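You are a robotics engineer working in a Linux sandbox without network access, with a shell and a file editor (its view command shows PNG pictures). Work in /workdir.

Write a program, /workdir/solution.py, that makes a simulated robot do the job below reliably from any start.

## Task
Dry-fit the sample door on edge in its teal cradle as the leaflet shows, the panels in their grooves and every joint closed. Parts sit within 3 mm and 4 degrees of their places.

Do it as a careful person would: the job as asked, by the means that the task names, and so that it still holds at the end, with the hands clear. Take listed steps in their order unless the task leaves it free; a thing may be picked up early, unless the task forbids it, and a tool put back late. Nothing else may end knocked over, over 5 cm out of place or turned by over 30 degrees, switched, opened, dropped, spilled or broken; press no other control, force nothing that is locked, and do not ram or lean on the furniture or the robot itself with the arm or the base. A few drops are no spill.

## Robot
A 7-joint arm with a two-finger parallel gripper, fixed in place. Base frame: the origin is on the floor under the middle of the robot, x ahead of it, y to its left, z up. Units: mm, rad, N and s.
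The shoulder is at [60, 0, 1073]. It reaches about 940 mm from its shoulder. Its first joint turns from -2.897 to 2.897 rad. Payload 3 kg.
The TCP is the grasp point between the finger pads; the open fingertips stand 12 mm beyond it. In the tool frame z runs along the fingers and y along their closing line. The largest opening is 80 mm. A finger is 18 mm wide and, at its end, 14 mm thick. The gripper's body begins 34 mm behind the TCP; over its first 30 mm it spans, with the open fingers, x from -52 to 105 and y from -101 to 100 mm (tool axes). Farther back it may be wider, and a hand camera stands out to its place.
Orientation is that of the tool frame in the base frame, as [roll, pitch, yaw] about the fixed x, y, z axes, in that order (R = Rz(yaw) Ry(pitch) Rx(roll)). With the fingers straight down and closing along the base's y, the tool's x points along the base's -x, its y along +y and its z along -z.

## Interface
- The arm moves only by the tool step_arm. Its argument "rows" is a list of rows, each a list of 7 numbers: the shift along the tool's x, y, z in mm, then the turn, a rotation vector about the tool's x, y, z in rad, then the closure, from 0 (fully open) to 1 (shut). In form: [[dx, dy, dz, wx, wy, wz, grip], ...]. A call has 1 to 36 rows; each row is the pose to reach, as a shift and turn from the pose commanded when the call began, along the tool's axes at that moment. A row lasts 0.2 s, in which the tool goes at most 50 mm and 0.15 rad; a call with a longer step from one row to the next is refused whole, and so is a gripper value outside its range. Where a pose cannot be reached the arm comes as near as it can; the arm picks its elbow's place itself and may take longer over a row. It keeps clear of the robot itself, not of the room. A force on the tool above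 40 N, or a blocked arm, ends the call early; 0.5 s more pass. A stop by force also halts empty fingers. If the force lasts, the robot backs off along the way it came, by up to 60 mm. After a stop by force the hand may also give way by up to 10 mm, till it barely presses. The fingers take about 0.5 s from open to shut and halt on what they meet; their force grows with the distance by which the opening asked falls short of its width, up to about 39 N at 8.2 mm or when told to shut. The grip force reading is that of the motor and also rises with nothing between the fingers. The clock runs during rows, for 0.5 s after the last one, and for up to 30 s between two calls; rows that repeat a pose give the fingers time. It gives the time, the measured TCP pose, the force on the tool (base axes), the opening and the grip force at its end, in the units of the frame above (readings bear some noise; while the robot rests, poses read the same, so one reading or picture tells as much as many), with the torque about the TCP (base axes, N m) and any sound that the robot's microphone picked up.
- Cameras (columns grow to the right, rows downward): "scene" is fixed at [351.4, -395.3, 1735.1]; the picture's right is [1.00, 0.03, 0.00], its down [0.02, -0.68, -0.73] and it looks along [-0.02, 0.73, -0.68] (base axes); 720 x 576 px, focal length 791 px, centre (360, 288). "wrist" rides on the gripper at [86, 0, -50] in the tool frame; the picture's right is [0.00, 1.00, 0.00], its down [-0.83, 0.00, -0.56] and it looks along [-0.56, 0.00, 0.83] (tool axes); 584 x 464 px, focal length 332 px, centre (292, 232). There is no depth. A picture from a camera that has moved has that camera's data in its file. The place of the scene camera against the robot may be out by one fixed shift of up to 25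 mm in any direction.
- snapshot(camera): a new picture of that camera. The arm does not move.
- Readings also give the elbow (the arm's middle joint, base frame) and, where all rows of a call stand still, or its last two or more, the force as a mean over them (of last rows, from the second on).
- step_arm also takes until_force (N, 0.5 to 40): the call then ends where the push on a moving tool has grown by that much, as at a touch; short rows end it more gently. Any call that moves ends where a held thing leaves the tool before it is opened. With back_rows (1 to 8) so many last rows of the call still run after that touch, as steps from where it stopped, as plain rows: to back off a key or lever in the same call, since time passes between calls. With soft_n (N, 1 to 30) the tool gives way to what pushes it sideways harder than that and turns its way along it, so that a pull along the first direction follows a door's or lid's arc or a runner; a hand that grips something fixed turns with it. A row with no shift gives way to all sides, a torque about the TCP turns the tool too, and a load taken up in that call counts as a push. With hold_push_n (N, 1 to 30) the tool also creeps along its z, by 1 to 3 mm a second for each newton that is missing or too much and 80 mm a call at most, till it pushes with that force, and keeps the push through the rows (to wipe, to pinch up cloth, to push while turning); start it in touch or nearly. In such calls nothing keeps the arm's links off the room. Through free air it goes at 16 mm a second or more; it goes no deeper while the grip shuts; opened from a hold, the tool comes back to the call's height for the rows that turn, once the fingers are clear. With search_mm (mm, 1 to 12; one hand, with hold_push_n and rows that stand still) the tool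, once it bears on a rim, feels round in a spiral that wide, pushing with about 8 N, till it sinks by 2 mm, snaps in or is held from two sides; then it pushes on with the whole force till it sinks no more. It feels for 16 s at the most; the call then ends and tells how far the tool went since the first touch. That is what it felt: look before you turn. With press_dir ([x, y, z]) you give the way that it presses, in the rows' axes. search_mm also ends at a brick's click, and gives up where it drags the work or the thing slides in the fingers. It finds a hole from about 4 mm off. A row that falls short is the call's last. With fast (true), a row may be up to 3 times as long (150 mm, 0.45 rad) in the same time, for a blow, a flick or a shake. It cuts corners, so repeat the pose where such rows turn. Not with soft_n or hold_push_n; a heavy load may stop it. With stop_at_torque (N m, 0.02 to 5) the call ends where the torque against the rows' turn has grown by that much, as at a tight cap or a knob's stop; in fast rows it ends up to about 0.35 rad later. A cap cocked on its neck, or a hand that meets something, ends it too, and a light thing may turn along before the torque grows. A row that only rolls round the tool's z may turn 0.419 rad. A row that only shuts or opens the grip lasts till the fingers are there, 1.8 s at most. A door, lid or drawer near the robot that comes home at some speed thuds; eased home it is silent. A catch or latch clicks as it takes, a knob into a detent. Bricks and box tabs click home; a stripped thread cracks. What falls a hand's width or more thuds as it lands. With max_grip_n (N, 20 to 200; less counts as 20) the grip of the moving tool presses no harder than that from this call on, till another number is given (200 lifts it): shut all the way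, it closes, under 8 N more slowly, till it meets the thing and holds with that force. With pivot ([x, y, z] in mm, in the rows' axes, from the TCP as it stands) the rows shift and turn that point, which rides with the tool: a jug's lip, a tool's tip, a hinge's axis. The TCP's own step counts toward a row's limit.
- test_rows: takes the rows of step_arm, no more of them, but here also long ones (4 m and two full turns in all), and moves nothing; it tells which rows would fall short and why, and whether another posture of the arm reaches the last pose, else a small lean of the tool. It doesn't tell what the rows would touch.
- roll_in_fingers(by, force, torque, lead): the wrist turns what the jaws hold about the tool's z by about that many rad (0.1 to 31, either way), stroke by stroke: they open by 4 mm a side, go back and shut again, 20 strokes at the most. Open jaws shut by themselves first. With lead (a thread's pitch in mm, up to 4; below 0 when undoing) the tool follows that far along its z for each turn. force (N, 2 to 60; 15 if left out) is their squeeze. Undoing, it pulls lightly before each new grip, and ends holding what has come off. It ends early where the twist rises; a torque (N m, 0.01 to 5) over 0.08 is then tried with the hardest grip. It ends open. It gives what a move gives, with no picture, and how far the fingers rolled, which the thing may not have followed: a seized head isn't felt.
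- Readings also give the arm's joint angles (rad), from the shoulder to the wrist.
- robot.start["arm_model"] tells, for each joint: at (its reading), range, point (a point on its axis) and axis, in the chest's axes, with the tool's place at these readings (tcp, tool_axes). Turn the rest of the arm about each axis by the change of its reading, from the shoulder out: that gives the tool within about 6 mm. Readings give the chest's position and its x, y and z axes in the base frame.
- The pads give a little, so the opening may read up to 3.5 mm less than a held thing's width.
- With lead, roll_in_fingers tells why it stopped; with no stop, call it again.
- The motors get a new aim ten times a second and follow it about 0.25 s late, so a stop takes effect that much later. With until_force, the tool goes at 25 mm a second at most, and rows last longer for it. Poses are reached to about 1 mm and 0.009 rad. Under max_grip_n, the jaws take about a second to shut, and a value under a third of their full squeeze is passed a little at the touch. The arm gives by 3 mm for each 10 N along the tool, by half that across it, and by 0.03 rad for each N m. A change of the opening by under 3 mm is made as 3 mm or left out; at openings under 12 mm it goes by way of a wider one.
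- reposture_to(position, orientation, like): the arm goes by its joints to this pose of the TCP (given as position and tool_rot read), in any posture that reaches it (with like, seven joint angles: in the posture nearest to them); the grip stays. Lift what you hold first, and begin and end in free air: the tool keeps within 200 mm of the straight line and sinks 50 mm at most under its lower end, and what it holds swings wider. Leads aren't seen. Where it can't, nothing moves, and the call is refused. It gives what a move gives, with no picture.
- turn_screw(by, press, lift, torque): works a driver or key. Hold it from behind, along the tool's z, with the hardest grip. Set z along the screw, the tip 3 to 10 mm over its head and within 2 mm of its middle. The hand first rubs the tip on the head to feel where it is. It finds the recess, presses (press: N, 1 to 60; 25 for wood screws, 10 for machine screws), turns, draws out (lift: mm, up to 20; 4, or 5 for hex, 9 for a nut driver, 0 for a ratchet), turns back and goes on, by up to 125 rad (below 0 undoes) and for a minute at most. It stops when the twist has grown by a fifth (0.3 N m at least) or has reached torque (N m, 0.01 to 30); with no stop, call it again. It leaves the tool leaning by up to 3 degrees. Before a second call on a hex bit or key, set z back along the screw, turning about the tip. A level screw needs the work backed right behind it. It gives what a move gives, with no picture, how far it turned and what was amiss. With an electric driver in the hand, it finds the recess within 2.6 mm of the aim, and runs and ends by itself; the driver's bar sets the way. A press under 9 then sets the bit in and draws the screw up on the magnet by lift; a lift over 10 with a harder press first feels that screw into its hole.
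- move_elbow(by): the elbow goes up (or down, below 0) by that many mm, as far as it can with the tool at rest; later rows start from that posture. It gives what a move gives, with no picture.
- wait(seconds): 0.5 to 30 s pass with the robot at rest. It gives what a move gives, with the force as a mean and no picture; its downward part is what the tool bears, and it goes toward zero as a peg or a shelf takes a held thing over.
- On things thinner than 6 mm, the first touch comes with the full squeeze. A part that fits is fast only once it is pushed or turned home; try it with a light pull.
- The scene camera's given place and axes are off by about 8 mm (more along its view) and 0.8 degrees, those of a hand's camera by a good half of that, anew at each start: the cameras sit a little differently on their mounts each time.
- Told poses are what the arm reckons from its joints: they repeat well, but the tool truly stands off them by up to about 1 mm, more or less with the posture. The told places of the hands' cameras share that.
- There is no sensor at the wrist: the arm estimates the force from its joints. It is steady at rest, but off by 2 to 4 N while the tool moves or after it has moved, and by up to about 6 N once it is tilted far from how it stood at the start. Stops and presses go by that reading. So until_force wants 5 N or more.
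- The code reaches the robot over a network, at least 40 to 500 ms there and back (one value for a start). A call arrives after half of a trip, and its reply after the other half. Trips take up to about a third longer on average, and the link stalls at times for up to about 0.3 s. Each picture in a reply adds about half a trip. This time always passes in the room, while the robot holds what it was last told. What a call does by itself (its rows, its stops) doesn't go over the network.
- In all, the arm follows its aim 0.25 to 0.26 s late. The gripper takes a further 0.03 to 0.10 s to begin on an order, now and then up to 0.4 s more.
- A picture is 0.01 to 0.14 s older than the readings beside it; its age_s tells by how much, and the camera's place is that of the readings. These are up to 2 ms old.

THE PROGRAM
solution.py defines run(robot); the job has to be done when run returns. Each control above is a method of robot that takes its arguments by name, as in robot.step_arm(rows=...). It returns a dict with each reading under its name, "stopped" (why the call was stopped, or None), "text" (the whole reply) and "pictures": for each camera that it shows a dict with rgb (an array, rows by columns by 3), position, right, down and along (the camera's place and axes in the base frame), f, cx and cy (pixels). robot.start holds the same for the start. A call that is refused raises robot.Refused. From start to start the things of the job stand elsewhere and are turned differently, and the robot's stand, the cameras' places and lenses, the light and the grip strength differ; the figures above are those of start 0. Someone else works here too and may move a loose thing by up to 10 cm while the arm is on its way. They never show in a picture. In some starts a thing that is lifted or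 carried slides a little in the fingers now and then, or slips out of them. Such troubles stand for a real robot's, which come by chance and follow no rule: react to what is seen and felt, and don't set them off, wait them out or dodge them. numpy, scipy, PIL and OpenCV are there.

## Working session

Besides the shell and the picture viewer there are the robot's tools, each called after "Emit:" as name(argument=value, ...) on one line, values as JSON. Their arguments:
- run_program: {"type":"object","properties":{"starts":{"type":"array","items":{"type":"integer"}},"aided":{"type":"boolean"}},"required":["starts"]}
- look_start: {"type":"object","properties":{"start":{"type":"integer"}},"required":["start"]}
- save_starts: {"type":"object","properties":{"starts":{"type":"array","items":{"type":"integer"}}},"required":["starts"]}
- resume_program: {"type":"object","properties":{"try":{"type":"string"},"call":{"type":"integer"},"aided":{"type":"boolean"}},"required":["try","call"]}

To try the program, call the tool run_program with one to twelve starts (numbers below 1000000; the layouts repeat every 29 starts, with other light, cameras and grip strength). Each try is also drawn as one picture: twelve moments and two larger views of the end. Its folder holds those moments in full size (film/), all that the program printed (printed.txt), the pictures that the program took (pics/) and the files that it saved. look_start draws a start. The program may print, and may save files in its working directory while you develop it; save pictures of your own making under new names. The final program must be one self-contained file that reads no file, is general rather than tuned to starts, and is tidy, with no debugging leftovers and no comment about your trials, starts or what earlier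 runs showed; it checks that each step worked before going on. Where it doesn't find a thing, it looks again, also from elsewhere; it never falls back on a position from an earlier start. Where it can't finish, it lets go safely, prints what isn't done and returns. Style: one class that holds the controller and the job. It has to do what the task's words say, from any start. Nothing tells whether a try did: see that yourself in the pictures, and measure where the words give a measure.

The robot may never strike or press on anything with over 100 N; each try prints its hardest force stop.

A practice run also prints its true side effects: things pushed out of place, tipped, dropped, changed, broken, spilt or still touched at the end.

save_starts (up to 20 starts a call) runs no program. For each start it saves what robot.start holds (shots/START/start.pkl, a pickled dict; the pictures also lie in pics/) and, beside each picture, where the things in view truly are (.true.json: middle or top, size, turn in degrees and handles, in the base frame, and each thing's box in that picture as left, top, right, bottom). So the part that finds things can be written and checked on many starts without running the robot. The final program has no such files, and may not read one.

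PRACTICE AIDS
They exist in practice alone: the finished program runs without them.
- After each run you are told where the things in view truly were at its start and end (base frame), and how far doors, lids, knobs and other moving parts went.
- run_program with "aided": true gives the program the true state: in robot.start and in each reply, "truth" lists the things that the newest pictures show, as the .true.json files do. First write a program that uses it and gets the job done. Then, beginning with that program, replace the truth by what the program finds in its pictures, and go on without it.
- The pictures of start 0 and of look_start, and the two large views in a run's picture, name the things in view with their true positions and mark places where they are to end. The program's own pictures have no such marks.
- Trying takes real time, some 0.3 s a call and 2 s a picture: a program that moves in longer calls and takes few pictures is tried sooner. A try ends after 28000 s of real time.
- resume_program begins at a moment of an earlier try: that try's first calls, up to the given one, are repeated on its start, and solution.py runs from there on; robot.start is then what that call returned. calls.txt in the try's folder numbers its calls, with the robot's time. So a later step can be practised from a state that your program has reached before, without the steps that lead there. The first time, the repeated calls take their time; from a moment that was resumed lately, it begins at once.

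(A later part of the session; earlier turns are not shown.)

```bash
cd /workdir/dev && ls -la && wc -l p*.py tail.py && cat build.sh && cat p1_geom.py
```

```text
total 400
drwxr-xr-x 3 agent agent  4096 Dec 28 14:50 .
drwxr-xr-x 8 agent agent  4096 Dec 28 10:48 ..
-rw-r--r-- 1 agent agent  2009 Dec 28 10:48 base.py
-rwxr-xr-x 1 agent agent   365 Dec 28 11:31 build.sh
drwxr-xr-x 2 agent agent  4096 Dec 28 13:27 cache
-rw-r--r-- 1 agent agent   243 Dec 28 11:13 cache.py
-rw-r--r-- 1 agent agent   503 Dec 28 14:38 cj.py
-rw-r--r-- 1 agent agent  1910 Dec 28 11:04 collect.py
-rw-r--r-- 1 agent agent   487 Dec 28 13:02 crop.py
-rw-r--r-- 1 agent agent   327 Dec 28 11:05 data.py
-rw-r--r-- 1 agent agent  1174 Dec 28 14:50 ds.py
-rw-r--r-- 1 agent agent  1150 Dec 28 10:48 ex1.py
-rw-r--r-- 1 agent agent   911 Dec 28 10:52 ex2.py
-rw-r--r-- 1 agent agent   985 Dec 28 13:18 holds.py
-rw-r--r-- 1 agent agent   614 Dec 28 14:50 k1.txt
-rw-r--r-- 1 agent agent   778 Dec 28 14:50 k2.txt
-rw-r--r-- 1 agent agent  2840 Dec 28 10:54 kin.py
-rw-r--r-- 1 agent agent  2253 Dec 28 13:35 kinsim.py
-rw-r--r-- 1 agent agent  1781 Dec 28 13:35 lib.py
-rw-r--r-- 1 agent agent  5378 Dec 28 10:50 meas.py
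-rw-r--r-- 1 agent agent  5522 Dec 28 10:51 meas2.py
-rw-r--r-- 1 agent agent  1310 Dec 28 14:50 mkholds.py
-rw-r--r-- 1 agent agent   629 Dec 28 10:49 mont.py
-rw-r--r-- 1 agent agent 10441 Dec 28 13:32 old2_p4.txt
-rw-r--r-- 1 agent agent 30919 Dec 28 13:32 old2_p6.txt
-rw-r--r-- 1 agent agent 19680 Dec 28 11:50 old_p6.txt
-rw-r--r-- 1 agent agent  1200 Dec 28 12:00 ov.py
-rw-r--r-- 1 agent agent  7243 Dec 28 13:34 p1_geom.py
-rw-r--r-- 1 agent agent  6294 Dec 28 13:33 p2_arm.py
-rw-r--r-- 1 agent agent  9560 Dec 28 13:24 p3_old.txt
-rw-r--r-- 1 agent agent  9657 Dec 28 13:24 p3_vis.py
-rw-r--r-- 1 agent agent 12316 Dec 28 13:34 p4_find.py
-rw-r--r-- 1 agent agent  4038 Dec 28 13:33 p5_grasp.py
-rw-r--r-- 1 agent agent 33180 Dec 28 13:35 p6_job.py
-rw-r--r-- 1 agent agent  2673 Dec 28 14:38 replay.py
-rw-r--r-- 1 agent agent   114 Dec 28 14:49 s1.txt
-rw-r--r-- 1 agent agent   111 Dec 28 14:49 s2.txt
-rw-r--r-- 1 agent agent  2349 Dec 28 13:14 slips.py
-rw-r--r-- 1 agent agent   982 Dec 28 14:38 states.py
-rw-r--r-- 1 agent agent   774 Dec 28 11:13 t1.py
-rw-r--r-- 1 agent agent   516 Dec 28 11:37 t10.py
-rw-r--r-- 1 agent agent   249 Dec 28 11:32 t11.py
-rw-r--r-- 1 agent agent   957 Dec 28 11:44 t12.py
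-rw-r--r-- 1 agent agent   570 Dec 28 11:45 t13.py
-rw-r--r-- 1 agent agent   418 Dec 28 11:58 t14.py
-rw-r--r-- 1 agent agent   260 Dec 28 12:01 t15.py
-rw-r--r-- 1 agent agent   962 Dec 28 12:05 t16.py
-rw-r--r-- 1 agent agent   904 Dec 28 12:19 t17.py
-rw-r--r-- 1 agent agent   957 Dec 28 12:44 t18.py
-rw-r--r-- 1 agent agent   993 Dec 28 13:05 t19.py
-rw-r--r-- 1 agent agent  1214 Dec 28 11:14 t2.py
-rw-r--r-- 1 agent agent  1205 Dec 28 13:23 t20.py
-rw-r--r-- 1 agent agent   632 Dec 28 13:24 t21.py
-rw-r--r-- 1 agent agent   639 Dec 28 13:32 t22.py
-rw-r--r-- 1 agent agent   950 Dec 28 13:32 t23.py
-rw-r--r-- 1 agent agent  1453 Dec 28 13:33 t24.py
-rw-r--r-- 1 agent agent   256 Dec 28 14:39 t25.py
-rw-r--r-- 1 agent agent   790 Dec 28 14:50 t26.py
-rw-r--r-- 1 agent agent  1410 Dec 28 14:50 t27.py
-rw-r--r-- 1 agent agent  2063 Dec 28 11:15 t3.py
-rw-r--r-- 1 agent agent   803 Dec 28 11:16 t4.py
-rw-r--r-- 1 agent agent   956 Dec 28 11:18 t5.py
-rw-r--r-- 1 agent agent  1208 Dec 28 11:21 t6.py
-rw-r--r-- 1 agent agent  1235 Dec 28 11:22 t7.py
-rw-r--r-- 1 agent agent  1863 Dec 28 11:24 t8.py
-rw-r--r-- 1 agent agent  1157 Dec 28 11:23 t9.py
-rw-r--r-- 1 agent agent  2465 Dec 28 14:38 tail.py
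-rw-r--r-- 1 agent agent  1207 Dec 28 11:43 tr.py
  178 p1_geom.py
  119 p2_arm.py
  181 p3_vis.py
  220 p4_find.py
   74 p5_grasp.py
  645 p6_job.py
   54 tail.py
 1471 total
#!/bin/bash
cd /workdir/dev; python - <<'P'
import glob,ast,zlib,base64
s=''.join(open(f).read() for f in sorted(glob.glob('p[0-9]_*.py')))+open('tail.py').read()
ast.parse(s)
open('../solution.py','w').write(s+f"import zlib,base64\n_SRC=zlib.decompress(base64.b64decode({base64.b64encode(zlib.compress(s.encode()))!r})).decode()\n")
print(s.count('\n'),'lines')
P
"""Dry-fits the sample door in its cradle, in the order of the leaflet.

Poses are 4x4 matrices in mm. The kit frame has its origin on the board under the middle of the
cradle, x along the door (to the right, seen from the robot), y away from the robot and z up.
The frames of the parts lie as the kit frame does when the part stands in the door.
"""
from contextlib import suppress
from functools import cache
from itertools import islice, product
from types import SimpleNamespace

import cv2
import numpy as np
from scipy.sparse.csgraph import dijkstra
from scipy.spatial import ConvexHull
from scipy.spatial.transform import Rotation


# ---------------------------------------------------------------- poses

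def shift(x=0.0, y=0.0, z=0.0):
    pose = np.eye(4)
    pose[:3, 3] = x, y, z
    return pose


def turn(x=0.0, y=0.0, z=0.0):
    """Rotation by a rotation vector given in degrees."""
    pose = np.eye(4)
    pose[:3, :3] = cv2.Rodrigues(np.radians([x, y, z], dtype=float))[0]
    return pose


def from_twist(twist):
    return shift(*twist[:3]) @ turn(*np.degrees(twist[3:]))


def to_twist(pose):
    return np.r_[pose[:3, 3], Rotation.from_matrix(pose[:3, :3]).as_rotvec()]


def inv(pose):
    return np.linalg.inv(pose)


def apply(pose, points):
    return np.asarray(points, float) @ pose[:3, :3].T + pose[:3, 3]


def apart(a, b):
    """Distance in mm and angle in degrees between two poses."""
    twist = to_twist(inv(a) @ b)
    return np.linalg.norm(twist[:3]), np.degrees(np.linalg.norm(twist[3:]))


# ---------------------------------------------------------------- shapes

def prism(outline, low, high, axis):
    """Corners and edges of an outline drawn out along an axis."""
    n = len(outline)
    corners = np.array([np.insert(np.array(p, float), axis, t) for t in (low, high) for p in outline])
    pairs = [(k + i, k + (i + 1) % n) for k in (0, n) for i in range(n)] + [(i, i + n) for i in range(n)]
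    return corners, corners[np.array(pairs)]


def block(x0, x1, y0, y1, z0, z1):
    return prism([(y0, z0), (y1, z0), (y1, z1), (y0, z1)], x0, x1, 0)


def tongue(x0, x1, heights):
    """Corners and edges of a 6 mm plate through these heights; at its tips it is chamfered."""
    rings = np.array([[(x1 - inset, y, z), (x0 + inset, y, z), (x0 + inset, -y, z), (x1 - inset, -y, z)]
                      for z in heights for inset, y in [(3, 1.8) if abs(z) > 62 else (0, 3)]], float)
    pairs = (rings[[0, -1]], np.roll(rings[[0, -1]], 1, 1)), (rings[:-1], rings[1:])
    return rings.reshape(-1, 3), np.concatenate([np.stack(pair, 2).reshape(-1, 2, 3) for pair in pairs])


def make_shape(prisms, spacing=3.0):
    """Points along the edges for fitting, hull planes for hiding and boxes for keeping clear."""
    points, directions, numbers = [], [], []
    for number, (a, b) in enumerate(np.concatenate([edges for _, edges in prisms])):
        length = np.linalg.norm(b - a)
        n = int(min(length / spacing, 12 + length / (3 * spacing)))
        points += [a + (b - a) * (i + 0.5) / n for i in range(n)]
        directions += [(b - a) / length] * n
        numbers += [number] * n
    bounds = np.array([(corners.min(0), corners.max(0)) for corners, _ in prisms])
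    return SimpleNamespace(
        points=np.array(points), directions=np.array(directions), numbers=np.array(numbers),
        corners=[corners for corners, _ in prisms],
        hulls=[np.unique(ConvexHull(corners).equations.round(5), axis=0) for corners, _ in prisms],
        box_poses=np.array([shift(*middle) for middle in bounds.mean(1)]),
        box_halves=(bounds[:, 1] - bounds[:, 0]) / 2)


def grooved_outline(low_groove, high_groove, mouth):
    """Section (width, thickness) of a stile or rail."""
    plain = [(22.5, -9.5), (22.5, 9.5)]
    grooved = [(22.5, -9.5), (22.5, -mouth), (12.5, -3.3), (12.5, 3.3), (22.5, mouth), (22.5, 9.5)]
    return (grooved if high_groove else plain) + [(-w, -t) for w, t in (grooved if low_groove else plain)]


def stile_shape(groove_up):
    return make_shape([prism([(t, w) for w, t in grooved_outline(not groove_up, groove_up, 4.45)], -160, 160, 0)], 2.0)


def rail_shape(two_grooves):
    tenons = [tongue(-12.5 if two_grooves else -22.5, 12.5, end * np.array([55, 61.5, 64.5])) for end in (-1, 1)]
    return make_shape([prism(grooved_outline(two_grooves, True, 3.3), -55, 55, 2)] + tenons)


def slot(x, y, half_length, height):
    return [block(x - half_length, x + half_length, y + side * 3.3, y + side * 18, 0, height) for side in (-1, 1)]


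def kit_shape():
    prisms = [block(-440, 440, -160, 160, -12, 0), block(-185, 185, -45, 45, 0, CRADLE_FLOOR)]
    for end in (-1, 1):
        prisms.append(prism([(end * 160.6, CRADLE_FLOOR), (end * 178, CRADLE_FLOOR), (end * 178, 90),
                             (end * 166.6, 90), (end * 160.6, 69)], -16, 16, 1))
        for side in (-1, 1):
            prisms.append(prism([(side * 10.2, CRADLE_FLOOR), (side * 24, CRADLE_FLOOR), (side * 24, 34),
                                 (side * 13, 34)], end * 95, end * 160, 0))
    for x, y in RAIL_HOLDERS:
        prisms += slot(x, y, 29.6, HOLDER_HEIGHT)
    for x, y in PANEL_STANDS:
        prisms += slot(x, y, 49.3, 33)
    return make_shape(prisms)


def leaflet_shape():
    """The sheet leans back by 30 degrees from its foot."""
    shape = make_shape([prism([(0, 0), (1, 0), (153.5, 264), (152.5, 264)], -210, 210, 0)])
    shape.box_poses, shape.box_halves = np.array([turn(x=-30) @ shift(z=152.5)]), np.array([[210, 0.5, 152.5]])
    return shape


def finger_shape(gap):
    outlines = ([(0, 11), (14, 11), (14, -6), (0, -6)], [(8, -6), (15, -3), (26, -22), (26, -36), (18, -36), (18, -22)])
    return make_shape([prism([(side * (gap / 2 + y), z) for y, z in outline], -9.5, 9.5, 0)
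                       for side in (-1, 1) for outline in outlines])


def pad_shape():
    """The straight edges that the hand camera sees of the open fingers' dark pads."""
    right = np.array([[(8.65, 42, 9.5), (8.65, 48, 9.5)], [(8.65, 49.4, -4.6), (8.65, 49.4, 7.5)],
                      [(-8.65, 42, -5.65), (-8.65, 47.5, -5.65)], [(-7, 48.45, -5.65), (7, 48.45, -5.65)]])
    edges = np.concatenate([right, right * [1, -1, 1]])
    shape = make_shape([(edges.reshape(-1, 3), edges)], 0.6)
    shape.hulls = []
    return shape


CRADLE_FLOOR = 10.0
STILE_TOP = CRADLE_FLOOR + 45
MIDDLE = STILE_TOP + 55
HOLDER_HEIGHT = 11.0
PARTS = {"stile": 2, "rail": 3, "panel": 2}
RAIL_HOLDERS = [(-270, -60), (-360, -60), (-270, 50)]
PANEL_STANDS = [(310, -60), (310, 50)]
SHAPES = {
    "kit": kit_shape(),
    "pads": pad_shape(),
    "table": make_shape([block(-900, 900, -300, 700, -60, -12)]),
    "leaflet": leaflet_shape(),
    "bottom stile": stile_shape(True),
    "top stile": stile_shape(False),
    "end rail": rail_shape(False),
    "mid rail": rail_shape(True),
    "rail": make_shape([block(-22.5, 22.5, -9.5, 9.5, -55, 55), block(-12.5, 12.5, -2.5, 2.5, -64, 64)]),
    "panel": make_shape([tongue(-55.2, 55.2, (-64.5, -61.5, 61.5, 64.5))], 1.0),
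}


def body(kind, pose, sigma=None):
    """A thing in the scene; `step` is the step of the leaflet that it fulfils."""
    return SimpleNamespace(kind=kind, pose=pose, sigma=sigma, step=None, nudged=False)
```

```bash
cd /workdir/dev && cat p2_arm.py p3_vis.py
```

```text
# ---------------------------------------------------------------- kinematics

LEAST_ROOM = 0.1


def arm_model(start):
    model = start["arm_model"]
    chest = shift(*start["chest position"])
    chest[:3, :3] = np.array(start["chest axes"]).T
    tool = shift(*model["tcp"])
    tool[:3, :3] = Rotation.from_matrix(np.array(model["tool_axes"]).T).as_matrix()
    axes = np.array(model["axis"]) @ chest[:3, :3].T
    axes /= np.linalg.norm(axes, axis=1, keepdims=True)
    low, high = np.array(model["range"]).T
    return SimpleNamespace(at=np.array(model["at"]), low=low, high=high, points=apply(chest, model["point"]),
                           axes=axes, cross=np.array([np.cross(np.eye(3), a) for a in axes]), tool=chest @ tool)


def forward(arm, joints):
    """Tool poses, joint points and joint axes for rows of joint angles."""
    chain = np.tile(np.eye(4), (len(joints), 1, 1))
    points, axes = [], []
    for j, cross in enumerate(arm.cross):
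        points.append(chain[:, :3, :3] @ arm.points[j] + chain[:, :3, 3])
        axes.append(chain[:, :3, :3] @ arm.axes[j])
        angle = (joints[:, j] - arm.at[j])[:, None, None]
        chain[:, :3, :3] = chain[:, :3, :3] @ (np.eye(3) + np.sin(angle) * cross + (1 - np.cos(angle)) * cross @ cross)
        chain[:, :3, 3] = points[-1] - chain[:, :3, :3] @ arm.points[j]
    return chain @ arm.tool, np.stack(points, 1), np.stack(axes, 1)


def solve_joints(arm, poses, joints, steps=40, relax=0.3):
    """Damped least squares that also eases away from the joint limits; gives joints and which ones arrived."""
    for step in range(steps):
        tool, points, axes = forward(arm, joints)
        spin = Rotation.from_matrix(poses[..., :3, :3] @ tool[:, :3, :3].transpose(0, 2, 1)).as_rotvec()
        error = np.c_[(poses[..., :3, 3] - tool[:, :3, 3]) / 300, spin][..., None]
        jac_t = np.concatenate([np.cross(axes, tool[:, None, :3, 3] - points) / 300, axes], 2)
        jac = jac_t.transpose(0, 2, 1)
        ease = np.exp((arm.low - joints) / 0.25) - np.exp((joints - arm.high) / 0.25)
        ease[:, 2] -= 0.15 * joints[:, 2]
        ease[:, 4] -= 0.03 * joints[:, 4]
        ease = ease[..., None] * relax * (step < steps - 8)
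        change = (jac_t @ np.linalg.solve(jac @ jac_t + 1e-3 * np.eye(6), error - jac @ ease) + ease)[..., 0]
        change /= np.maximum(1, np.abs(change).max(1, keepdims=True) / 0.4)
        joints = np.clip(joints + change, arm.low, arm.high)
    return joints, np.linalg.norm(error[..., 0], axis=1) < 0.002


def joint_room(arm, joints):
    """The least distance to a joint limit or to the stretched elbow, in rad."""
    return np.minimum(np.minimum(joints - arm.low, arm.high - joints).min(-1), joints[..., 3] - 0.45)


def postures(arm, pose, near):
    """Elbow-up joint angles that reach the pose, the roomiest and closest to `near` first."""
    reach = pose[:3, 3] - arm.points[0]
    heading = np.arctan2(reach[1], reach[0])
    seeds = [near] + [[heading - 0.8 * swing, 0.5, swing, 1.8, twist, 0.8 - abs(twist) / 4, roll]
                      for swing, twist, roll in product((-1.0, 0.0, 1.0), (0.0, 2.2, -2.2), (-2.6, -0.8, 1.0))]
    joints, arrived = solve_joints(arm, pose, np.array(seeds))
    room = joint_room(arm, joints)
    heights = forward(arm, joints)[1][:, :, 2]
    elbow_up = (heights[:, 3] > (heights[:, 1] + heights[:, 5]) / 2 + 20) & (np.abs(joints[:, 2]) < 1.6)
    cost = 0.06 * np.abs(joints - near).sum(1) - 3 * np.minimum(room, 0.5) + 0.1 * np.abs(joints[:, 4])
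    return [joints[i] for i in np.argsort(cost) if arrived[i] and elbow_up[i] and room[i] > LEAST_ROOM]


# ---------------------------------------------------------------- keeping clear

def boxes(bounds):
    """Poses and half sizes of boxes given as (x0, x1, y0, y1, z0, z1)."""
    bounds = np.array(bounds, float).reshape(-1, 3, 2)
    return np.array([shift(*middle) for middle in bounds.mean(2)]), np.ptp(bounds, axis=2) / 2


def boxes_of(bodies):
    return (np.concatenate([b.pose @ SHAPES[b.kind].box_poses for b in bodies]),
            np.concatenate([SHAPES[b.kind].box_halves for b in bodies]))


def finger_boxes(gap):
    steps = [(0, 14, -6, 11.5), (4, 21, -14, -6), (8, 26, -36, -14)]
    return boxes([(-9, 9, side * (gap / 2 + y0), side * (gap / 2 + y1), z0, z1)
                  for side in (-1, 1) for y0, y1, z0, z1 in steps])


def hand_boxes():
    poses, halves = boxes([(-21, 21, -101, 101, -50, -34), (-26, 26, -101, 101, -70, -50),
                           (-31, 31, -102, 102, -108, -70), (-52, -28, -17, 17, -84, -44),
                           (30, 90, -13, 13, -105, -70), (-65, 65, -65, 65, -230, -108)])
    return np.concatenate([poses, [shift(91, 0, -66) @ turn(y=-34)]]), np.concatenate([halves, [[14, 14, 14]]])


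def clearance(poses, moving, fixed):
    """For each pose of a set of moving boxes, their least gap to the fixed boxes (below 0: overlap)."""
    (own, a), (others, b) = moving, fixed
    relative = inv(others) @ (np.reshape(poses, (-1, 1, 4, 4)) @ own)[:, :, None]
    rot, t = relative[..., :3, :3], relative[..., :3, 3:]
    size, a, b = np.abs(rot), a[:, None, None, :], b[:, :, None]
    faces = np.maximum(np.abs(t[..., 0]) - b[..., 0] - (size * a).sum(-1),
                       np.abs((rot * t).sum(-2)) - a[..., 0, :] - (size * b).sum(-2))
    one, two = [1, 2, 0], [2, 0, 1]
    edges = (np.abs(t[..., two, :] * rot[..., one, :] - t[..., one, :] * rot[..., two, :])
             - b[..., one, :] * size[..., two, :] - b[..., two, :] * size[..., one, :]
             - a[..., one] * size[..., two] - a[..., two] * size[..., one]) / np.sqrt(np.maximum(1 - rot ** 2, 1e-4))
    return np.maximum(faces.max(-1), np.where(size < 0.999, edges, -np.inf).max((-1, -2))).min((1, 2))


def gap_between(bodies, others):
    return clearance(np.eye(4), boxes_of(bodies), boxes_of(others))[0]


def link_clearance(points, fixed):
    """The same for the forearm and the wrist, given the joint points of each posture."""
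    balls = np.stack([points[:, 3], (points[:, 3] + points[:, 5]) / 2, points[:, 5], points[:, 6]], 1)
    local = np.einsum("mij,nkj->nkmi", inv(fixed[0])[:, :3], np.dstack([balls, np.ones(balls.shape[:2])]))
    return np.linalg.norm(np.maximum(np.abs(local) - fixed[1], 0), axis=-1).min((1, 2)) - 70

# ---------------------------------------------------------------- pictures

FIXED = [1e-3] * 6
ARM_SIGMA = [0.7, 0.7, 0.7, 0.1, 0.1, 0.1]
MOUNT_SIGMA = [8, 8, 8, 0.45, 0.45, 0.45]
KIT = body("kit", np.eye(4), FIXED)


def make_view(picture, frame, tool=None, gap=80.0, mount=np.eye(4)):
    """A picture with its camera, in the given frame; with the tool's pose, the fingers count as hiding things."""
    told = shift(*picture["position"])
    axes = np.array([picture["right"], picture["down"], picture["along"]]).T
    told[:3, :3] = Rotation.from_matrix(axes).as_matrix()
    told = inv(frame) @ told
    return SimpleNamespace(
        image=cv2.GaussianBlur(picture["rgb"].astype(np.float32), (0, 0), 0.6), focal=picture["f"],
        centre=np.array([picture["cx"], picture["cy"]]) - 0.5, told=told, error=np.eye(4), mount=mount,
        camera=told @ mount, tool=tool, fingers=None if tool is None else finger_shape(gap), tints=None)


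def true_tool(view):
    return view.told @ view.error @ inv(view.told) @ view.tool


def project(view, points):
    local = apply(inv(view.camera), points)
    return local[..., :2] / np.maximum(local[..., 2:], 1.0) * view.focal + view.centre


def in_frame(view, pixels, border=3):
    return ((pixels > border) & (pixels < 2 * view.centre - border)).all(-1)


def sample(image, pixels):
    return cv2.remap(image, pixels.astype(np.float32), None, cv2.INTER_LINEAR, borderMode=cv2.BORDER_REPLICATE)


def hidden(view, points, bodies):
    """Which of the points lie behind a body or a finger."""
    covered = np.zeros(len(points), bool)
    solids = [(SHAPES[b.kind], b.pose, 0.2) for b in bodies]
    if view.fingers:
        solids.append((view.fingers, true_tool(view), -1.5))
    for shape, pose, shrink in solids:
        eye = apply(inv(pose), view.camera[:3, 3])
        rays = (points - view.camera[:3, 3]) @ pose[:3, :3]
        for planes in shape.hulls:
            slope = planes[:, :3] @ rays.T + 1e-9
            crossing = -(planes[:, :3] @ eye + planes[:, 3] + shrink)[:, None] / slope
            enter = np.where(slope < 0, crossing, 0).max(0)
            covered |= np.maximum(enter, 0) < np.where(slope > 0, crossing, 1).min(0).clip(None, 1)
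    return covered


def find_edges(view, thing, bodies, reach):
    """For each visible edge point of a body, the offset in pixels to the likeliest edge in the picture."""
    shape = SHAPES[thing.kind]
    points = apply(thing.pose, shape.points)
    pixels = project(view, points)
    keep = np.flatnonzero(in_frame(view, pixels, reach + 2))
    if thing.kind != "pads":
        keep = keep[~hidden(view, points[keep], bodies)]
    if len(keep) < 5:
        return None
    points, pixels, numbers = points[keep], pixels[keep], shape.numbers[keep]
    along = project(view, points + shape.directions[keep] @ thing.pose[:3, :3].T) - pixels
    normals = along[:, ::-1] * [1, -1] / (np.linalg.norm(along, axis=1, keepdims=True) + 1e-9)
    steps = np.arange(-reach - 1.5, reach + 1.51, 0.5)
    colours = sample(view.image, pixels[:, None] + steps[:, None] * normals[:, None])
    slopes = (colours[:, 2:] - colours[:, :-2]) / (colours[:, 2:] + colours[:, :-2] + 80).mean(2, keepdims=True)
    same = (numbers[1:] == numbers[:-1])[:, None, None]
    pooled = slopes.copy()
    pooled[1:] += np.where(same, slopes[:-1], slopes[1:])
    pooled[:-1] += np.where(same, slopes[1:], slopes[:-1])
    contrast = np.linalg.norm(pooled - 0.5 * pooled.mean(2, keepdims=True), axis=2)
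    left, middle, right = contrast[:, :-2], contrast[:, 1:-1], contrast[:, 2:]
    offsets = steps[2:-2] + 0.25 * (left - right) / np.minimum(left - 2 * middle + right, -1e-9)
    strength = np.where((middle > left) & (middle >= right), middle ** 2 / (middle ** 2 + 0.05 ** 2), 0)
    best = (strength * np.exp(-0.5 * (steps[2:-2] / (0.8 * reach + 0.5)) ** 2)).argmax(1)
    rows = np.arange(len(best))
    return SimpleNamespace(points=points, normals=normals, offsets=np.clip(offsets[rows, best], -reach - 1, reach + 1),
                           strength=strength[rows, best], scale=np.linalg.norm(along, axis=1))


def fit(views, things, others, reaches, settle=False, mounting=False):
    """Moves the things until their edges lie on those of the pictures.

    Each thing carries `sigma`, how far it may shift (mm) and turn (degrees) along its own axes.
    With `settle` each view's `error` (of the told arm pose) is fitted too, with `mounting` their common `mount`.
    """
    sigma = np.array([t.sigma for t in things] + [ARM_SIGMA if settle else FIXED] * len(views)
                     + [MOUNT_SIGMA if mounting else FIXED], float)
    sigma[:, 3:] = np.radians(sigma[:, 3:])
    prior = 1 / sigma.ravel() ** 2
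    anchors = [inv(t.pose) for t in things]
    for reach in reaches:
        rows, matches = [], []
        for k, view in enumerate(views):
            for i, thing in enumerate(things + ([body("pads", true_tool(view))] if mounting else [])):
                found = find_edges(view, thing, things + others, reach)
                if found is None:
                    continue
                local = apply(inv(view.camera), found.points)
                pull = np.c_[found.normals, -(found.normals * local[:, :2]).sum(1) / local[:, 2]]
                pull *= view.focal / local[:, 2:]
                jac = np.zeros((len(pull), len(sigma), 6))
                jac[:, -1] = -np.c_[pull, np.cross(local, pull)]
                if i < len(things):
                    pull = pull @ view.camera[:3, :3].T @ thing.pose[:3, :3]
                    jac[:, i] = np.c_[pull, np.cross(apply(inv(thing.pose), found.points), pull)]
                    jac[:, len(things) + k] = jac[:, -1]
                rows.append(jac.reshape(len(pull), -1))
                matches.append((found.offsets, found.strength))
        if not rows:
            return
        jac, (offsets, strength) = np.concatenate(rows), np.hstack(matches)
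        drift = np.concatenate([to_twist(a @ t.pose) for a, t in zip(anchors, things)]
                               + [to_twist(v.error) * settle for v in views] + [to_twist(views[0].mount) * mounting])
        step = np.zeros(len(prior))
        for scale in np.array([0.6, 0.4, 0.3, 0.25]) * reach:
            weights = 0.1 * strength / (1 + ((offsets - jac @ step) / scale) ** 2) / min(scale, 0.6) ** 2
            step = np.linalg.solve(jac.T * weights @ jac + np.diag(prior), jac.T @ (weights * offsets) - prior * drift)
        changes = [from_twist(twist) for twist in step.reshape(-1, 6)]
        for thing, change in zip(things, changes):
            thing.pose = thing.pose @ change
        for view, change in zip(views, changes[len(things):]):
            if settle or mounting:
                view.error, view.mount = view.error @ change, view.mount @ changes[-1]
                view.camera = view.told @ view.error @ view.mount


def edge_support(views, thing, others, slack=1.0):
    """The share of a body's visible edges that the pictures confirm, the near ones counting more; and their points."""
    found = list(filter(None, (find_edges(view, thing, [thing] + others, 2.5 * slack) for view in views)))
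    if not found:
        return 0.0, 0
    hits = np.concatenate([f.strength * np.exp(-0.5 * (f.offsets / slack) ** 2) for f in found])
    return np.average(hits, weights=np.concatenate([f.scale ** 2 + 1e-6 for f in found])), len(hits)


def plan_view(view, image, plane, xs, ys):
    """The image as seen square on to a plane, and where it is valid."""
    pixels = project(view, apply(plane, np.stack(np.broadcast_arrays(xs, ys[:, None], 0.0), -1)))
    return sample(image, pixels), in_frame(view, pixels)


def find_cradle(view, shoulder, height):
    """Score and rough kit pose of the teal bar that best matches the cradle's base."""
    red, green, blue = np.log(view.image + 8).transpose(2, 0, 1)
    tint = (green + blue) / 2 - red
    tint -= np.clip(np.percentile(tint, 75), -0.1, 0.1)
    teal = np.clip((tint - 0.12) / 0.15, 0, 1) * np.clip((0.25 - np.abs(green - blue)) / 0.1, 0, 1)
    xs, ys = np.arange(-700, 701, 5.0), np.arange(250, 951, 5.0)
    best = (-1.0, None)
    for angle in range(-180, 0, 3):
        plane = shift(shoulder[0], shoulder[1], height) @ turn(z=angle)
        seen, valid = plan_view(view, teal.astype(np.float32), plane @ shift(z=CRADLE_FLOOR), xs, ys)
        inner, outer = (cv2.boxFilter(seen * valid, -1, size, normalize=False) for size in ((73, 17), (93, 37)))
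        score = inner / (73 * 17) - 1.5 * (outer - inner) / (93 * 37 - 73 * 17)
        row, column = np.unravel_index(score.argmax(), score.shape)
        if score[row, column] > best[0]:
            best = (score[row, column], plane @ shift(xs[column], ys[row]))
    return best


def mount_from_pads(views):
    """A first guess of the hand camera's mounting error, from where the open fingers' pads show."""
    grey = np.log(np.mean([view.image.mean(2) for view in views], 0) + 20)
    points = SHAPES["pads"].points[::2]
    inward = np.sign(points[:, 1:2]) * [0, 44.5, 0] + [5, 0, -3] - points
    inward *= 1.3 / np.linalg.norm(inward, axis=1, keepdims=True)
    shifts = np.array(list(product(np.arange(-18, 18.1), np.arange(-18, 18.1), np.arange(-24, 24.1, 2))))
    view = views[0]
    levels = []
    for side in (points - inward, points + inward):
        local = apply(inv(view.told) @ view.tool, side)[:, None] - shifts
        pixels = local[..., :2] / local[..., 2:] * view.focal + view.centre
        levels.append(np.hstack([sample(grey, part) for part in np.array_split(pixels, 2, 1)]))
    return shift(*shifts[np.tanh(2 * (levels[0] - levels[1])).mean(0).argmax()])
```

```bash
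cd /workdir/dev && cat p4_find.py p5_grasp.py
```

```text
# ---------------------------------------------------------------- finding parts

def tints(view):
    """Per pixel how much it looks like wood and like a pale tenon, judged against the grey board."""
    if view.tints is None:
        shades = np.log(view.image + 4)
        spots = np.array(list(product(range(-430, 431, 10), range(-150, 151, 10), [0])))
        spots = spots[in_frame(view, project(view, spots))]
        spots = spots[~hidden(view, spots, [KIT])]
        if len(spots) > 20:
            colours = sample(shades, project(view, spots)[None])[0]
            warmth = colours[:, 0] - colours[:, 2]
            shades = shades - np.median(colours[warmth <= np.percentile(warmth, 40)], 0)
        red, green, blue = shades.transpose(2, 0, 1)
        wood = np.clip((red - blue - 0.12) / 0.15, 0, 1) * np.clip((red - green - 0.03) / 0.08, 0, 1)
        view.tints = np.dstack([wood, 2 * green - red - blue]).astype(np.float32)
    return view.tints


def plan_maps(views, known, height, xs, ys):
    """Edge direction (two layers) and woodiness at one height, averaged over the views; known parts are left out."""
    total, count = np.zeros((len(ys), len(xs), 3), np.float32), np.full((len(ys), len(xs), 1), 0.3, np.float32)
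    for view in views:
        clear = np.ones(view.image.shape[:2], np.float32)
        for shape, pose, margin in [(view.fingers, true_tool(view), 15)] + [(SHAPES[b.kind], b.pose, 1) for b in known]:
            for corners in shape.corners:
                outline = cv2.convexHull(project(view, apply(pose, corners)).astype(np.int32))
                cv2.polylines(cv2.fillConvexPoly(clear, outline, 0), [outline], True, 0, margin)
        layers = np.dstack([np.log(view.image + 30), tints(view)[..., 0], clear])
        seen, valid = plan_view(view, layers, shift(z=height), xs, ys)
        colour = seen[..., :3] - 0.5 * seen[..., :3].mean(2, keepdims=True)
        gx, gy = (cv2.Sobel(colour, -1, *order) / 4 for order in ((1, 0), (0, 1)))
        energy = (gx * gx + gy * gy).sum(2) + 0.04 ** 2
        weight = (valid * seen[..., 4])[..., None]
        total += weight * np.dstack([(gy * gy - gx * gx).sum(2) / energy, -2 * (gx * gy).sum(2) / energy, seen[..., 3]])
        count += weight
    return cv2.GaussianBlur(total / count, (0, 0), 0.8)


def find_rectangles(views, known, length, width, height, most):
    """Poses (x along the length) of the best wooden rectangles of that size that face up at that height."""
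    pixel = 2.0
    xs, ys = np.arange(-600, 541, pixel), np.arange(-280, 301, pixel)
    maps = plan_maps(views, known, height, xs, ys)
    best, angles = np.full(maps.shape[:2], -1.0), np.zeros(maps.shape[:2])
    side = int(np.hypot(length, width) / pixel / 2) + 3
    u, v = np.meshgrid(*[np.arange(-side, side + 1) * pixel] * 2)
    for angle in np.radians(np.arange(0, 180, 450 / length)):
        along, across = np.abs(u * np.cos(angle) + v * np.sin(angle)), np.abs(v * np.cos(angle) - u * np.sin(angle))
        sides = np.maximum(0, 2 - np.abs(across - width / 2)) * (along < length / 2)
        ends = np.maximum(0, 2 - np.abs(along - length / 2)) * (across < width / 2)
        inside = (along < length / 2 - 3) & (across < width / 2 - 3)
        edges = maps[..., 0] * np.cos(2 * angle) + maps[..., 1] * np.sin(2 * angle)
        score = (cv2.filter2D(edges, -1, 0.7 * sides / sides.sum() - 0.3 * ends / ends.sum())
                 + cv2.filter2D(maps[..., 2], -1, inside / inside.sum()) - 1)
        angles[score > best] = np.degrees(angle)
        best = np.maximum(best, score)
    peaks = np.argwhere((best == cv2.dilate(best, np.ones((9, 9)))) & (best > 0.03))
    peaks = peaks[np.argsort(-best[tuple(peaks.T)])[:most]]
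    return [shift(xs[column], ys[row], height) @ turn(z=angles[row, column]) for row, column in peaks]


def best_fit(views, kind, guesses, others, sigma, reaches=(6, 4, 3, 2, 1.5)):
    """The best supported of the fits from several first guesses, as a body with its `support`."""
    things = [body(kind, guess, sigma) for guess in guesses]
    for thing in things:
        fit(views, [thing], others, reaches)
        share, thing.count = edge_support(views, thing, others)
        thing.support = share * min(1.0, thing.count / (25 * len(views)))
    return max(things, key=lambda thing: thing.support)


def likeliest(views, kind, guesses, others, slack, most):
    """The few guesses that the pictures support best as they are."""
    shares = [edge_support(views, body(kind, guess), others, slack)[0] for guess in guesses]
    return [guesses[i] for i in np.argsort(shares)[::-1][:most]]


def fit_in_hand(view, part, width, others):
    """Fits a held part, which may have slid and turned between the pads."""
    tool = true_tool(view)
    far, near = (14, 10, 7, 5, 3, 2, 1.5), (5, 3, 2, 1.5)

    def slid(xs, zs, slack, sigma, reaches):
        guesses = [tool @ shift(x, 0, z) @ turn(y=pitch) @ inv(tool) @ part.pose
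                   for x, z, pitch in product(xs, zs, (0, -4, 4, -9, 9, -15, 15))]
        return best_fit([view], part.kind, likeliest([view], part.kind, guesses, [], slack, 10), others, sigma, reaches)

    stayed = best_fit([view], part.kind, [part.pose], others,
                      *(([0.7, 3, 3, 4, 0.7, 0.7], far) if width > 40 else ([0.4, 0.7, 0.4, 0.5, 1, 0.5], near)))
    if stayed.support > 0.75:
        return stayed
    if width > 40:
        fits = [slid(range(-20, 21, 5), range(-20, 21, 5), 4, [1.4, 6, 6, 8, 1.4, 1.4], far)]
    elif "stile" in part.kind:
        fits = [slid([0], range(-3, 31, 3), 4, [0.8, 1.4, 0.8, 1, 2, 1], far)]
    else:
        fits = [slid((-5, 0, 5), range(-3, 31, 3), 4, [0.8, 1.4, 0.8, 1, 2, 1], far),
                slid((-3, 0, 3), np.arange(-3, 30, 0.75), 1.5, [1.5, 0.7, 1.5, 0.5, 2, 0.5], near)]
    best = max(fits, key=lambda thing: thing.support)
    return best if best.support > stayed.support + 0.13 else stayed


def fit_in_door(view, part, others):
    """Fits a part of the door, which may sit home, be caught on its way down or lean."""
    near = (4, 3, 2, 1.5)
    guesses = [part.pose @ shift(x) for x in (0, -5, 5)]
    if "stile" in part.kind:
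        guesses += likeliest([view], part.kind, [part.pose @ shift(x) for x in range(-100, 101, 4)], others, 2, 2)
    seated = best_fit([view], part.kind, guesses, others, [2, 0.5, 0.2, 0.2, 0.1, 0.3], near)
    if seated.count < 20:
        seated.pose, seated.support = part.pose, woodiness(view, part)
        return seated
    caught = [seated.pose @ shift(z=z) @ turn(y=tilt) for z, tilt in ((9, 0), (4.5, 1.7), (4.5, -1.7), (9, 3.2), (9, -3.2))]
    leaning = [shift(z=STILE_TOP) @ turn(x=lean) @ shift(z=-STILE_TOP) @ part.pose for lean in (-8, -6, -3.5, 3.5, 6, 8)]
    astray = best_fit([view], part.kind, caught + leaning, others, [2, 1, 3, 1.5, 1.5, 0.5], near)
    return astray if astray.support > seated.support + 0.15 else seated


def shade(view, thing, others, xs, ys, zs):
    """Mean log colour over a grid of points on a body, or None where most of them can't be seen."""
    points = apply(thing.pose, list(product(xs, ys, zs)))
    pixels = project(view, points)
    seen = in_frame(view, pixels) & ~hidden(view, points, [thing] + others)
    return np.log(sample(view.image, pixels[seen][None])[0] + 10).mean(0) if seen.mean() > 0.5 else None


def woodiness(view, panel):
    """How much of a panel's face shows as wood."""
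    points = apply(panel.pose, list(product(range(-30, 31, 10), [0], range(-40, 41, 10))))
    return sample(tints(view)[..., 0], project(view, points)[None]).mean()


def groove_signs(views, rail, others):
    """For both sides of a rail, how much its tenons' corners differ from their middles: they are cut away at a groove."""
    signs = {-1: [], 1: []}
    for view, side, end in product(views, (-1, 1), (-1, 1)):
        eye = apply(inv(rail.pose), view.camera[:3, 3])
        if abs(eye[1]) > 0.5 * np.linalg.norm(eye):
            corner, middle = (shade(view, rail, others, side * np.array(xs), [2.9 * np.sign(eye[1])],
                                    end * np.array([58, 59.5, 61])) for xs in ((16, 18, 20), (3, 6, 9)))
            if corner is not None and middle is not None:
                signs[side].append(np.linalg.norm(corner - middle - 0.7 * (corner - middle).mean()))
    return [np.median(signs[side]) if signs[side] else 0.1 for side in (-1, 1)]


def name_rails(views, rails, known):
    """Tells the mid rail from the end rails and turns each end rail's frame towards its groove."""
    signs = [groove_signs(views, rail, known + [r for r in rails if r is not rail]) for rail in rails]
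    both = [min(pair) for pair in signs]
    mid_known = any(b.kind == "mid rail" for b in known)
    ends_known = sum(b.kind == "end rail" for b in known)
    for rail, (left, right), sign in zip(rails, signs, both):
        is_mid = not mid_known and sign == max(both) and (sign > 0.12 or len(rails) + ends_known == 3)
        rail.kind = "mid rail" if is_mid else "end rail"
        if left > right:
            rail.pose = rail.pose @ turn(z=180)


def name_stile(views, stile, others):
    """A stile on edge is the bottom one if its groove shows as a dark line on top."""
    stile.kind = "top stile"
    pairs = [[shade(view, stile, others, range(-140, 141, 20), ys, [22.6]) for ys in ((-7, 7), (-1, 1))] for view in views]
    steps = [np.abs(lips - groove).mean() for lips, groove in pairs if lips is not None and groove is not None]
    if steps and np.mean(steps) > 0.1:
        stile.kind = "bottom stile"


def find_leaflet(views, others):
    guesses = [shift(x, y, -11) @ turn(z=yaw) for x, y, yaw in product(range(-48, 49, 16), (164, 182), (-2, 3))]
    return best_fit(views, "leaflet", guesses, others, [10, 8, 0.1, 0.05, 0.05, 3])


def find_parts(views, known, last_seen=()):
    """The parts that the views show, besides the known ones."""
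    found = []

    def collect(kind, candidates, sigma):
        family = kind.split()[-1]
        wanted = PARTS[family] - sum(family in b.kind for b in known + found)
        for guesses in candidates() if wanted > 0 else []:
            others = [KIT] + known + found
            thing = best_fit(views, kind, guesses, others, sigma)
            if thing.support > 0.45 and gap_between([thing], [KIT]) > -6 and gap_between([thing], others) > -12:
                found.append(thing)
                wanted -= 1
                if not wanted:
                    return

    def stiles_on_edge():
        return [[top @ shift(0, dy, dz - 22.5) for dy in (0, -6, 6) for dz in (0, -12)]
                for top in find_rectangles(views, known, 320, 19, 45, 4) + find_rectangles(views, known, 320, 19, 33, 3)]

    def rails_lying():
        poses = [(0, 0, 0), (12, 0, 0), (-6, 0, 0), (0, 10, 0), (0, -10, 0), (-2, 0, 15), (-2, 0, -15)]
        return [[top @ shift(z=dz - 9.5) @ turn(z=90) @ turn(x=90) @ turn(x=pitch, z=roll) for dz, pitch, roll in poses]
                for top in find_rectangles(views, known, 110, 45, 19, 8)]

    def in_slots(slots, height):
        return lambda: [[shift(x + dx, y, height) for dx in (0, -8, 8)] for x, y in slots]

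    def in_groove(kind, height, span):
        guesses = [shift(x, 0, height) for x in range(-span, span + 1, 4)]
        return lambda: [likeliest(views, kind, guesses, known + found, 2, 3)]

    collect("panel", in_slots(PANEL_STANDS, 64.5), [6, 1, 1, 2, 1, 1])
    collect("top stile", stiles_on_edge, [8, 6, 6, 4, 2, 2])
    for stile in [thing for thing in found if "stile" in thing.kind]:
        name_stile(views, stile, [KIT] + known + [thing for thing in found if thing is not stile])
    collect("rail", rails_lying, [8, 8, 8, 6, 6, 8])
    collect("rail", in_slots(RAIL_HOLDERS, HOLDER_HEIGHT + 55), [6, 1, 1, 2, 2, 2])
    for part in last_seen:
        collect(part.kind, lambda: [[part.pose]], [6, 6, 6, 4, 4, 4])
    for kind, height, span in [("bottom stile", STILE_TOP - 22.5, 0), ("top stile", MIDDLE + 77.5, 40),
                               *[("rail", MIDDLE, 136)] * 3, *[("panel", MIDDLE, 104)] * 2]:
        collect(kind, in_groove(kind, height, span), [3, 2, 1, 3, 1, 1])
    rails = [thing for thing in found if thing.kind == "rail"]
    name_rails(views, rails, [KIT] + known + [thing for thing in found if thing.kind != "rail"])
    return found

# ---------------------------------------------------------------- grasps

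HAND = hand_boxes()
TOP = {"bottom stile": 22.5, "top stile": 22.5, "end rail": 55.0, "mid rail": 55.0, "panel": 64.5}
HALF_TURNS = [np.eye(4), turn(x=180), turn(y=180), turn(z=180)]


def option(cost, pose, settled, width, opening, flip=None):
    """A way to hold a part: the tool's pose in the part's frame as it comes, and once the pads have squared the part."""
    return SimpleNamespace(cost=cost, pose=pose, settled=settled, width=width, opening=opening, flip=flip)


def top_grasps(part):
    """Grasps from above across the thickness of a part that stands on edge."""
    width = 6.0 if part.kind == "panel" else 19.0
    if "stile" in part.kind:
        places, depths, rolls = (0, -30, 30), (18, 13, 9, 6), (0, -3, 3, -5.5, 5.5, -8, 8)
    else:
        places, depths, rolls = (0,), (24 if part.kind == "panel" else 18, 14), (0,)
    options = []
    for x, depth, roll, heading, tilt in product(places, depths, rolls, (0, 180), (0, -12, 12, -24, 24)):
        poses = (shift(x, 0, TOP[part.kind] - depth) @ turn(z=heading) @ turn(x=r) @ turn(y=tilt) @ turn(x=180)
                 for r in (roll, 0))
        cost = abs(x) / 15 + abs(roll) / 4 + abs(tilt) / 8 + (depths[0] - depth) / 12 + (depth < 8) / 2
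        options.append(option(cost, *poses, width, width + 22))
    return options


def flat_grasps(part, places, leans, rolls):
    """Grasps across the width of a lying rail; `lean` is the fingers' angle to its length, 90 being square."""
    options = []
    for flip in (flip for flip in HALF_TURNS if (part.pose @ flip)[2, 1] < 0):
        for (i, place), (j, lean), roll, lift in product(enumerate(places), enumerate(leans), rolls, (4, 6.5, 9)):
            poses = [flip @ shift(0, -lift, place) @ turn(z=r) @ turn(x=lean) @ turn(z=-90) @ turn(x=180) for r in (roll, 0)]
            options += [option(0.5 * i + 0.5 * j + abs(roll) / 4 + k + (lift - 4) / 3, *poses, 45.0, opening, flip)
                        for k, opening in enumerate((72, 60, 53)) if opening > 50 + abs(roll) / 3]
    return options


def moving_grasps(part):
    """All grasps by which a stile or a lying rail can be moved elsewhere."""
    if "stile" in part.kind:
        return top_grasps(part)
    return flat_grasps(part, (0, 15, -15, 30, -30, 40, -40, 48, -48), (90, 75, 105, 60, 120, 50), (0, -6, 6, -12, 12))


def easy_grasps(rail):
    """A few grasps of a lying rail that leave the fingers plenty of room."""
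    return [grasp for grasp in flat_grasps(rail, (0, 35, -35), (90, 60, 120), (0,)) if grasp.opening > 70]


def fingertip_presses(part):
    """Ways to put both fingertips on the upper face of a lying part; wide apart they steer it best."""
    half = 3.0 if part.kind == "panel" else 9.5
    spreads = [(56, 0, 0)] + [(22, place, 0) for place in (-25, 25)] + list(product([12], (0, -30, 30), (-45, 45, 90)))
    options = []
    for flip in (flip for flip in HALF_TURNS if (part.pose @ flip)[2, 1] < 0):
        for (opening, place, yaw), lean in product(spreads, (0, 20, -20, 35, -35, 48, -48)):
            pose = (flip @ shift(0, -half, place) @ turn(y=yaw) @ turn(z=lean) @ turn(x=-90)
                    @ shift(-9 * np.sign(lean), 0, -11.5))
            options.append(option(abs(lean) / 30 - opening / 15 + abs(place) / 30, pose, pose, 0.0, opening))
    return sorted(options, key=lambda press: press.cost)


def hand_is_clear(poses, opening, obstacles, margin=1.0):
    """For each tool pose, whether fingers and hand keep clear of the obstacles."""
    poses = np.reshape(poses, (-1, 4, 4))
    near = np.linalg.norm(obstacles[0][:, :3, 3] - poses[:, :3, 3].mean(0), axis=1) - np.linalg.norm(obstacles[1], axis=1)
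    near = near < 250 + np.linalg.norm(np.ptp(poses[:, :3, 3], axis=0))
    obstacles = obstacles[0][near], obstacles[1][near]
    if not near.any():
        return np.ones(len(poses), bool)
    return (clearance(poses, finger_boxes(opening), obstacles) > margin) & (clearance(poses, HAND, obstacles) > margin + 3)
```

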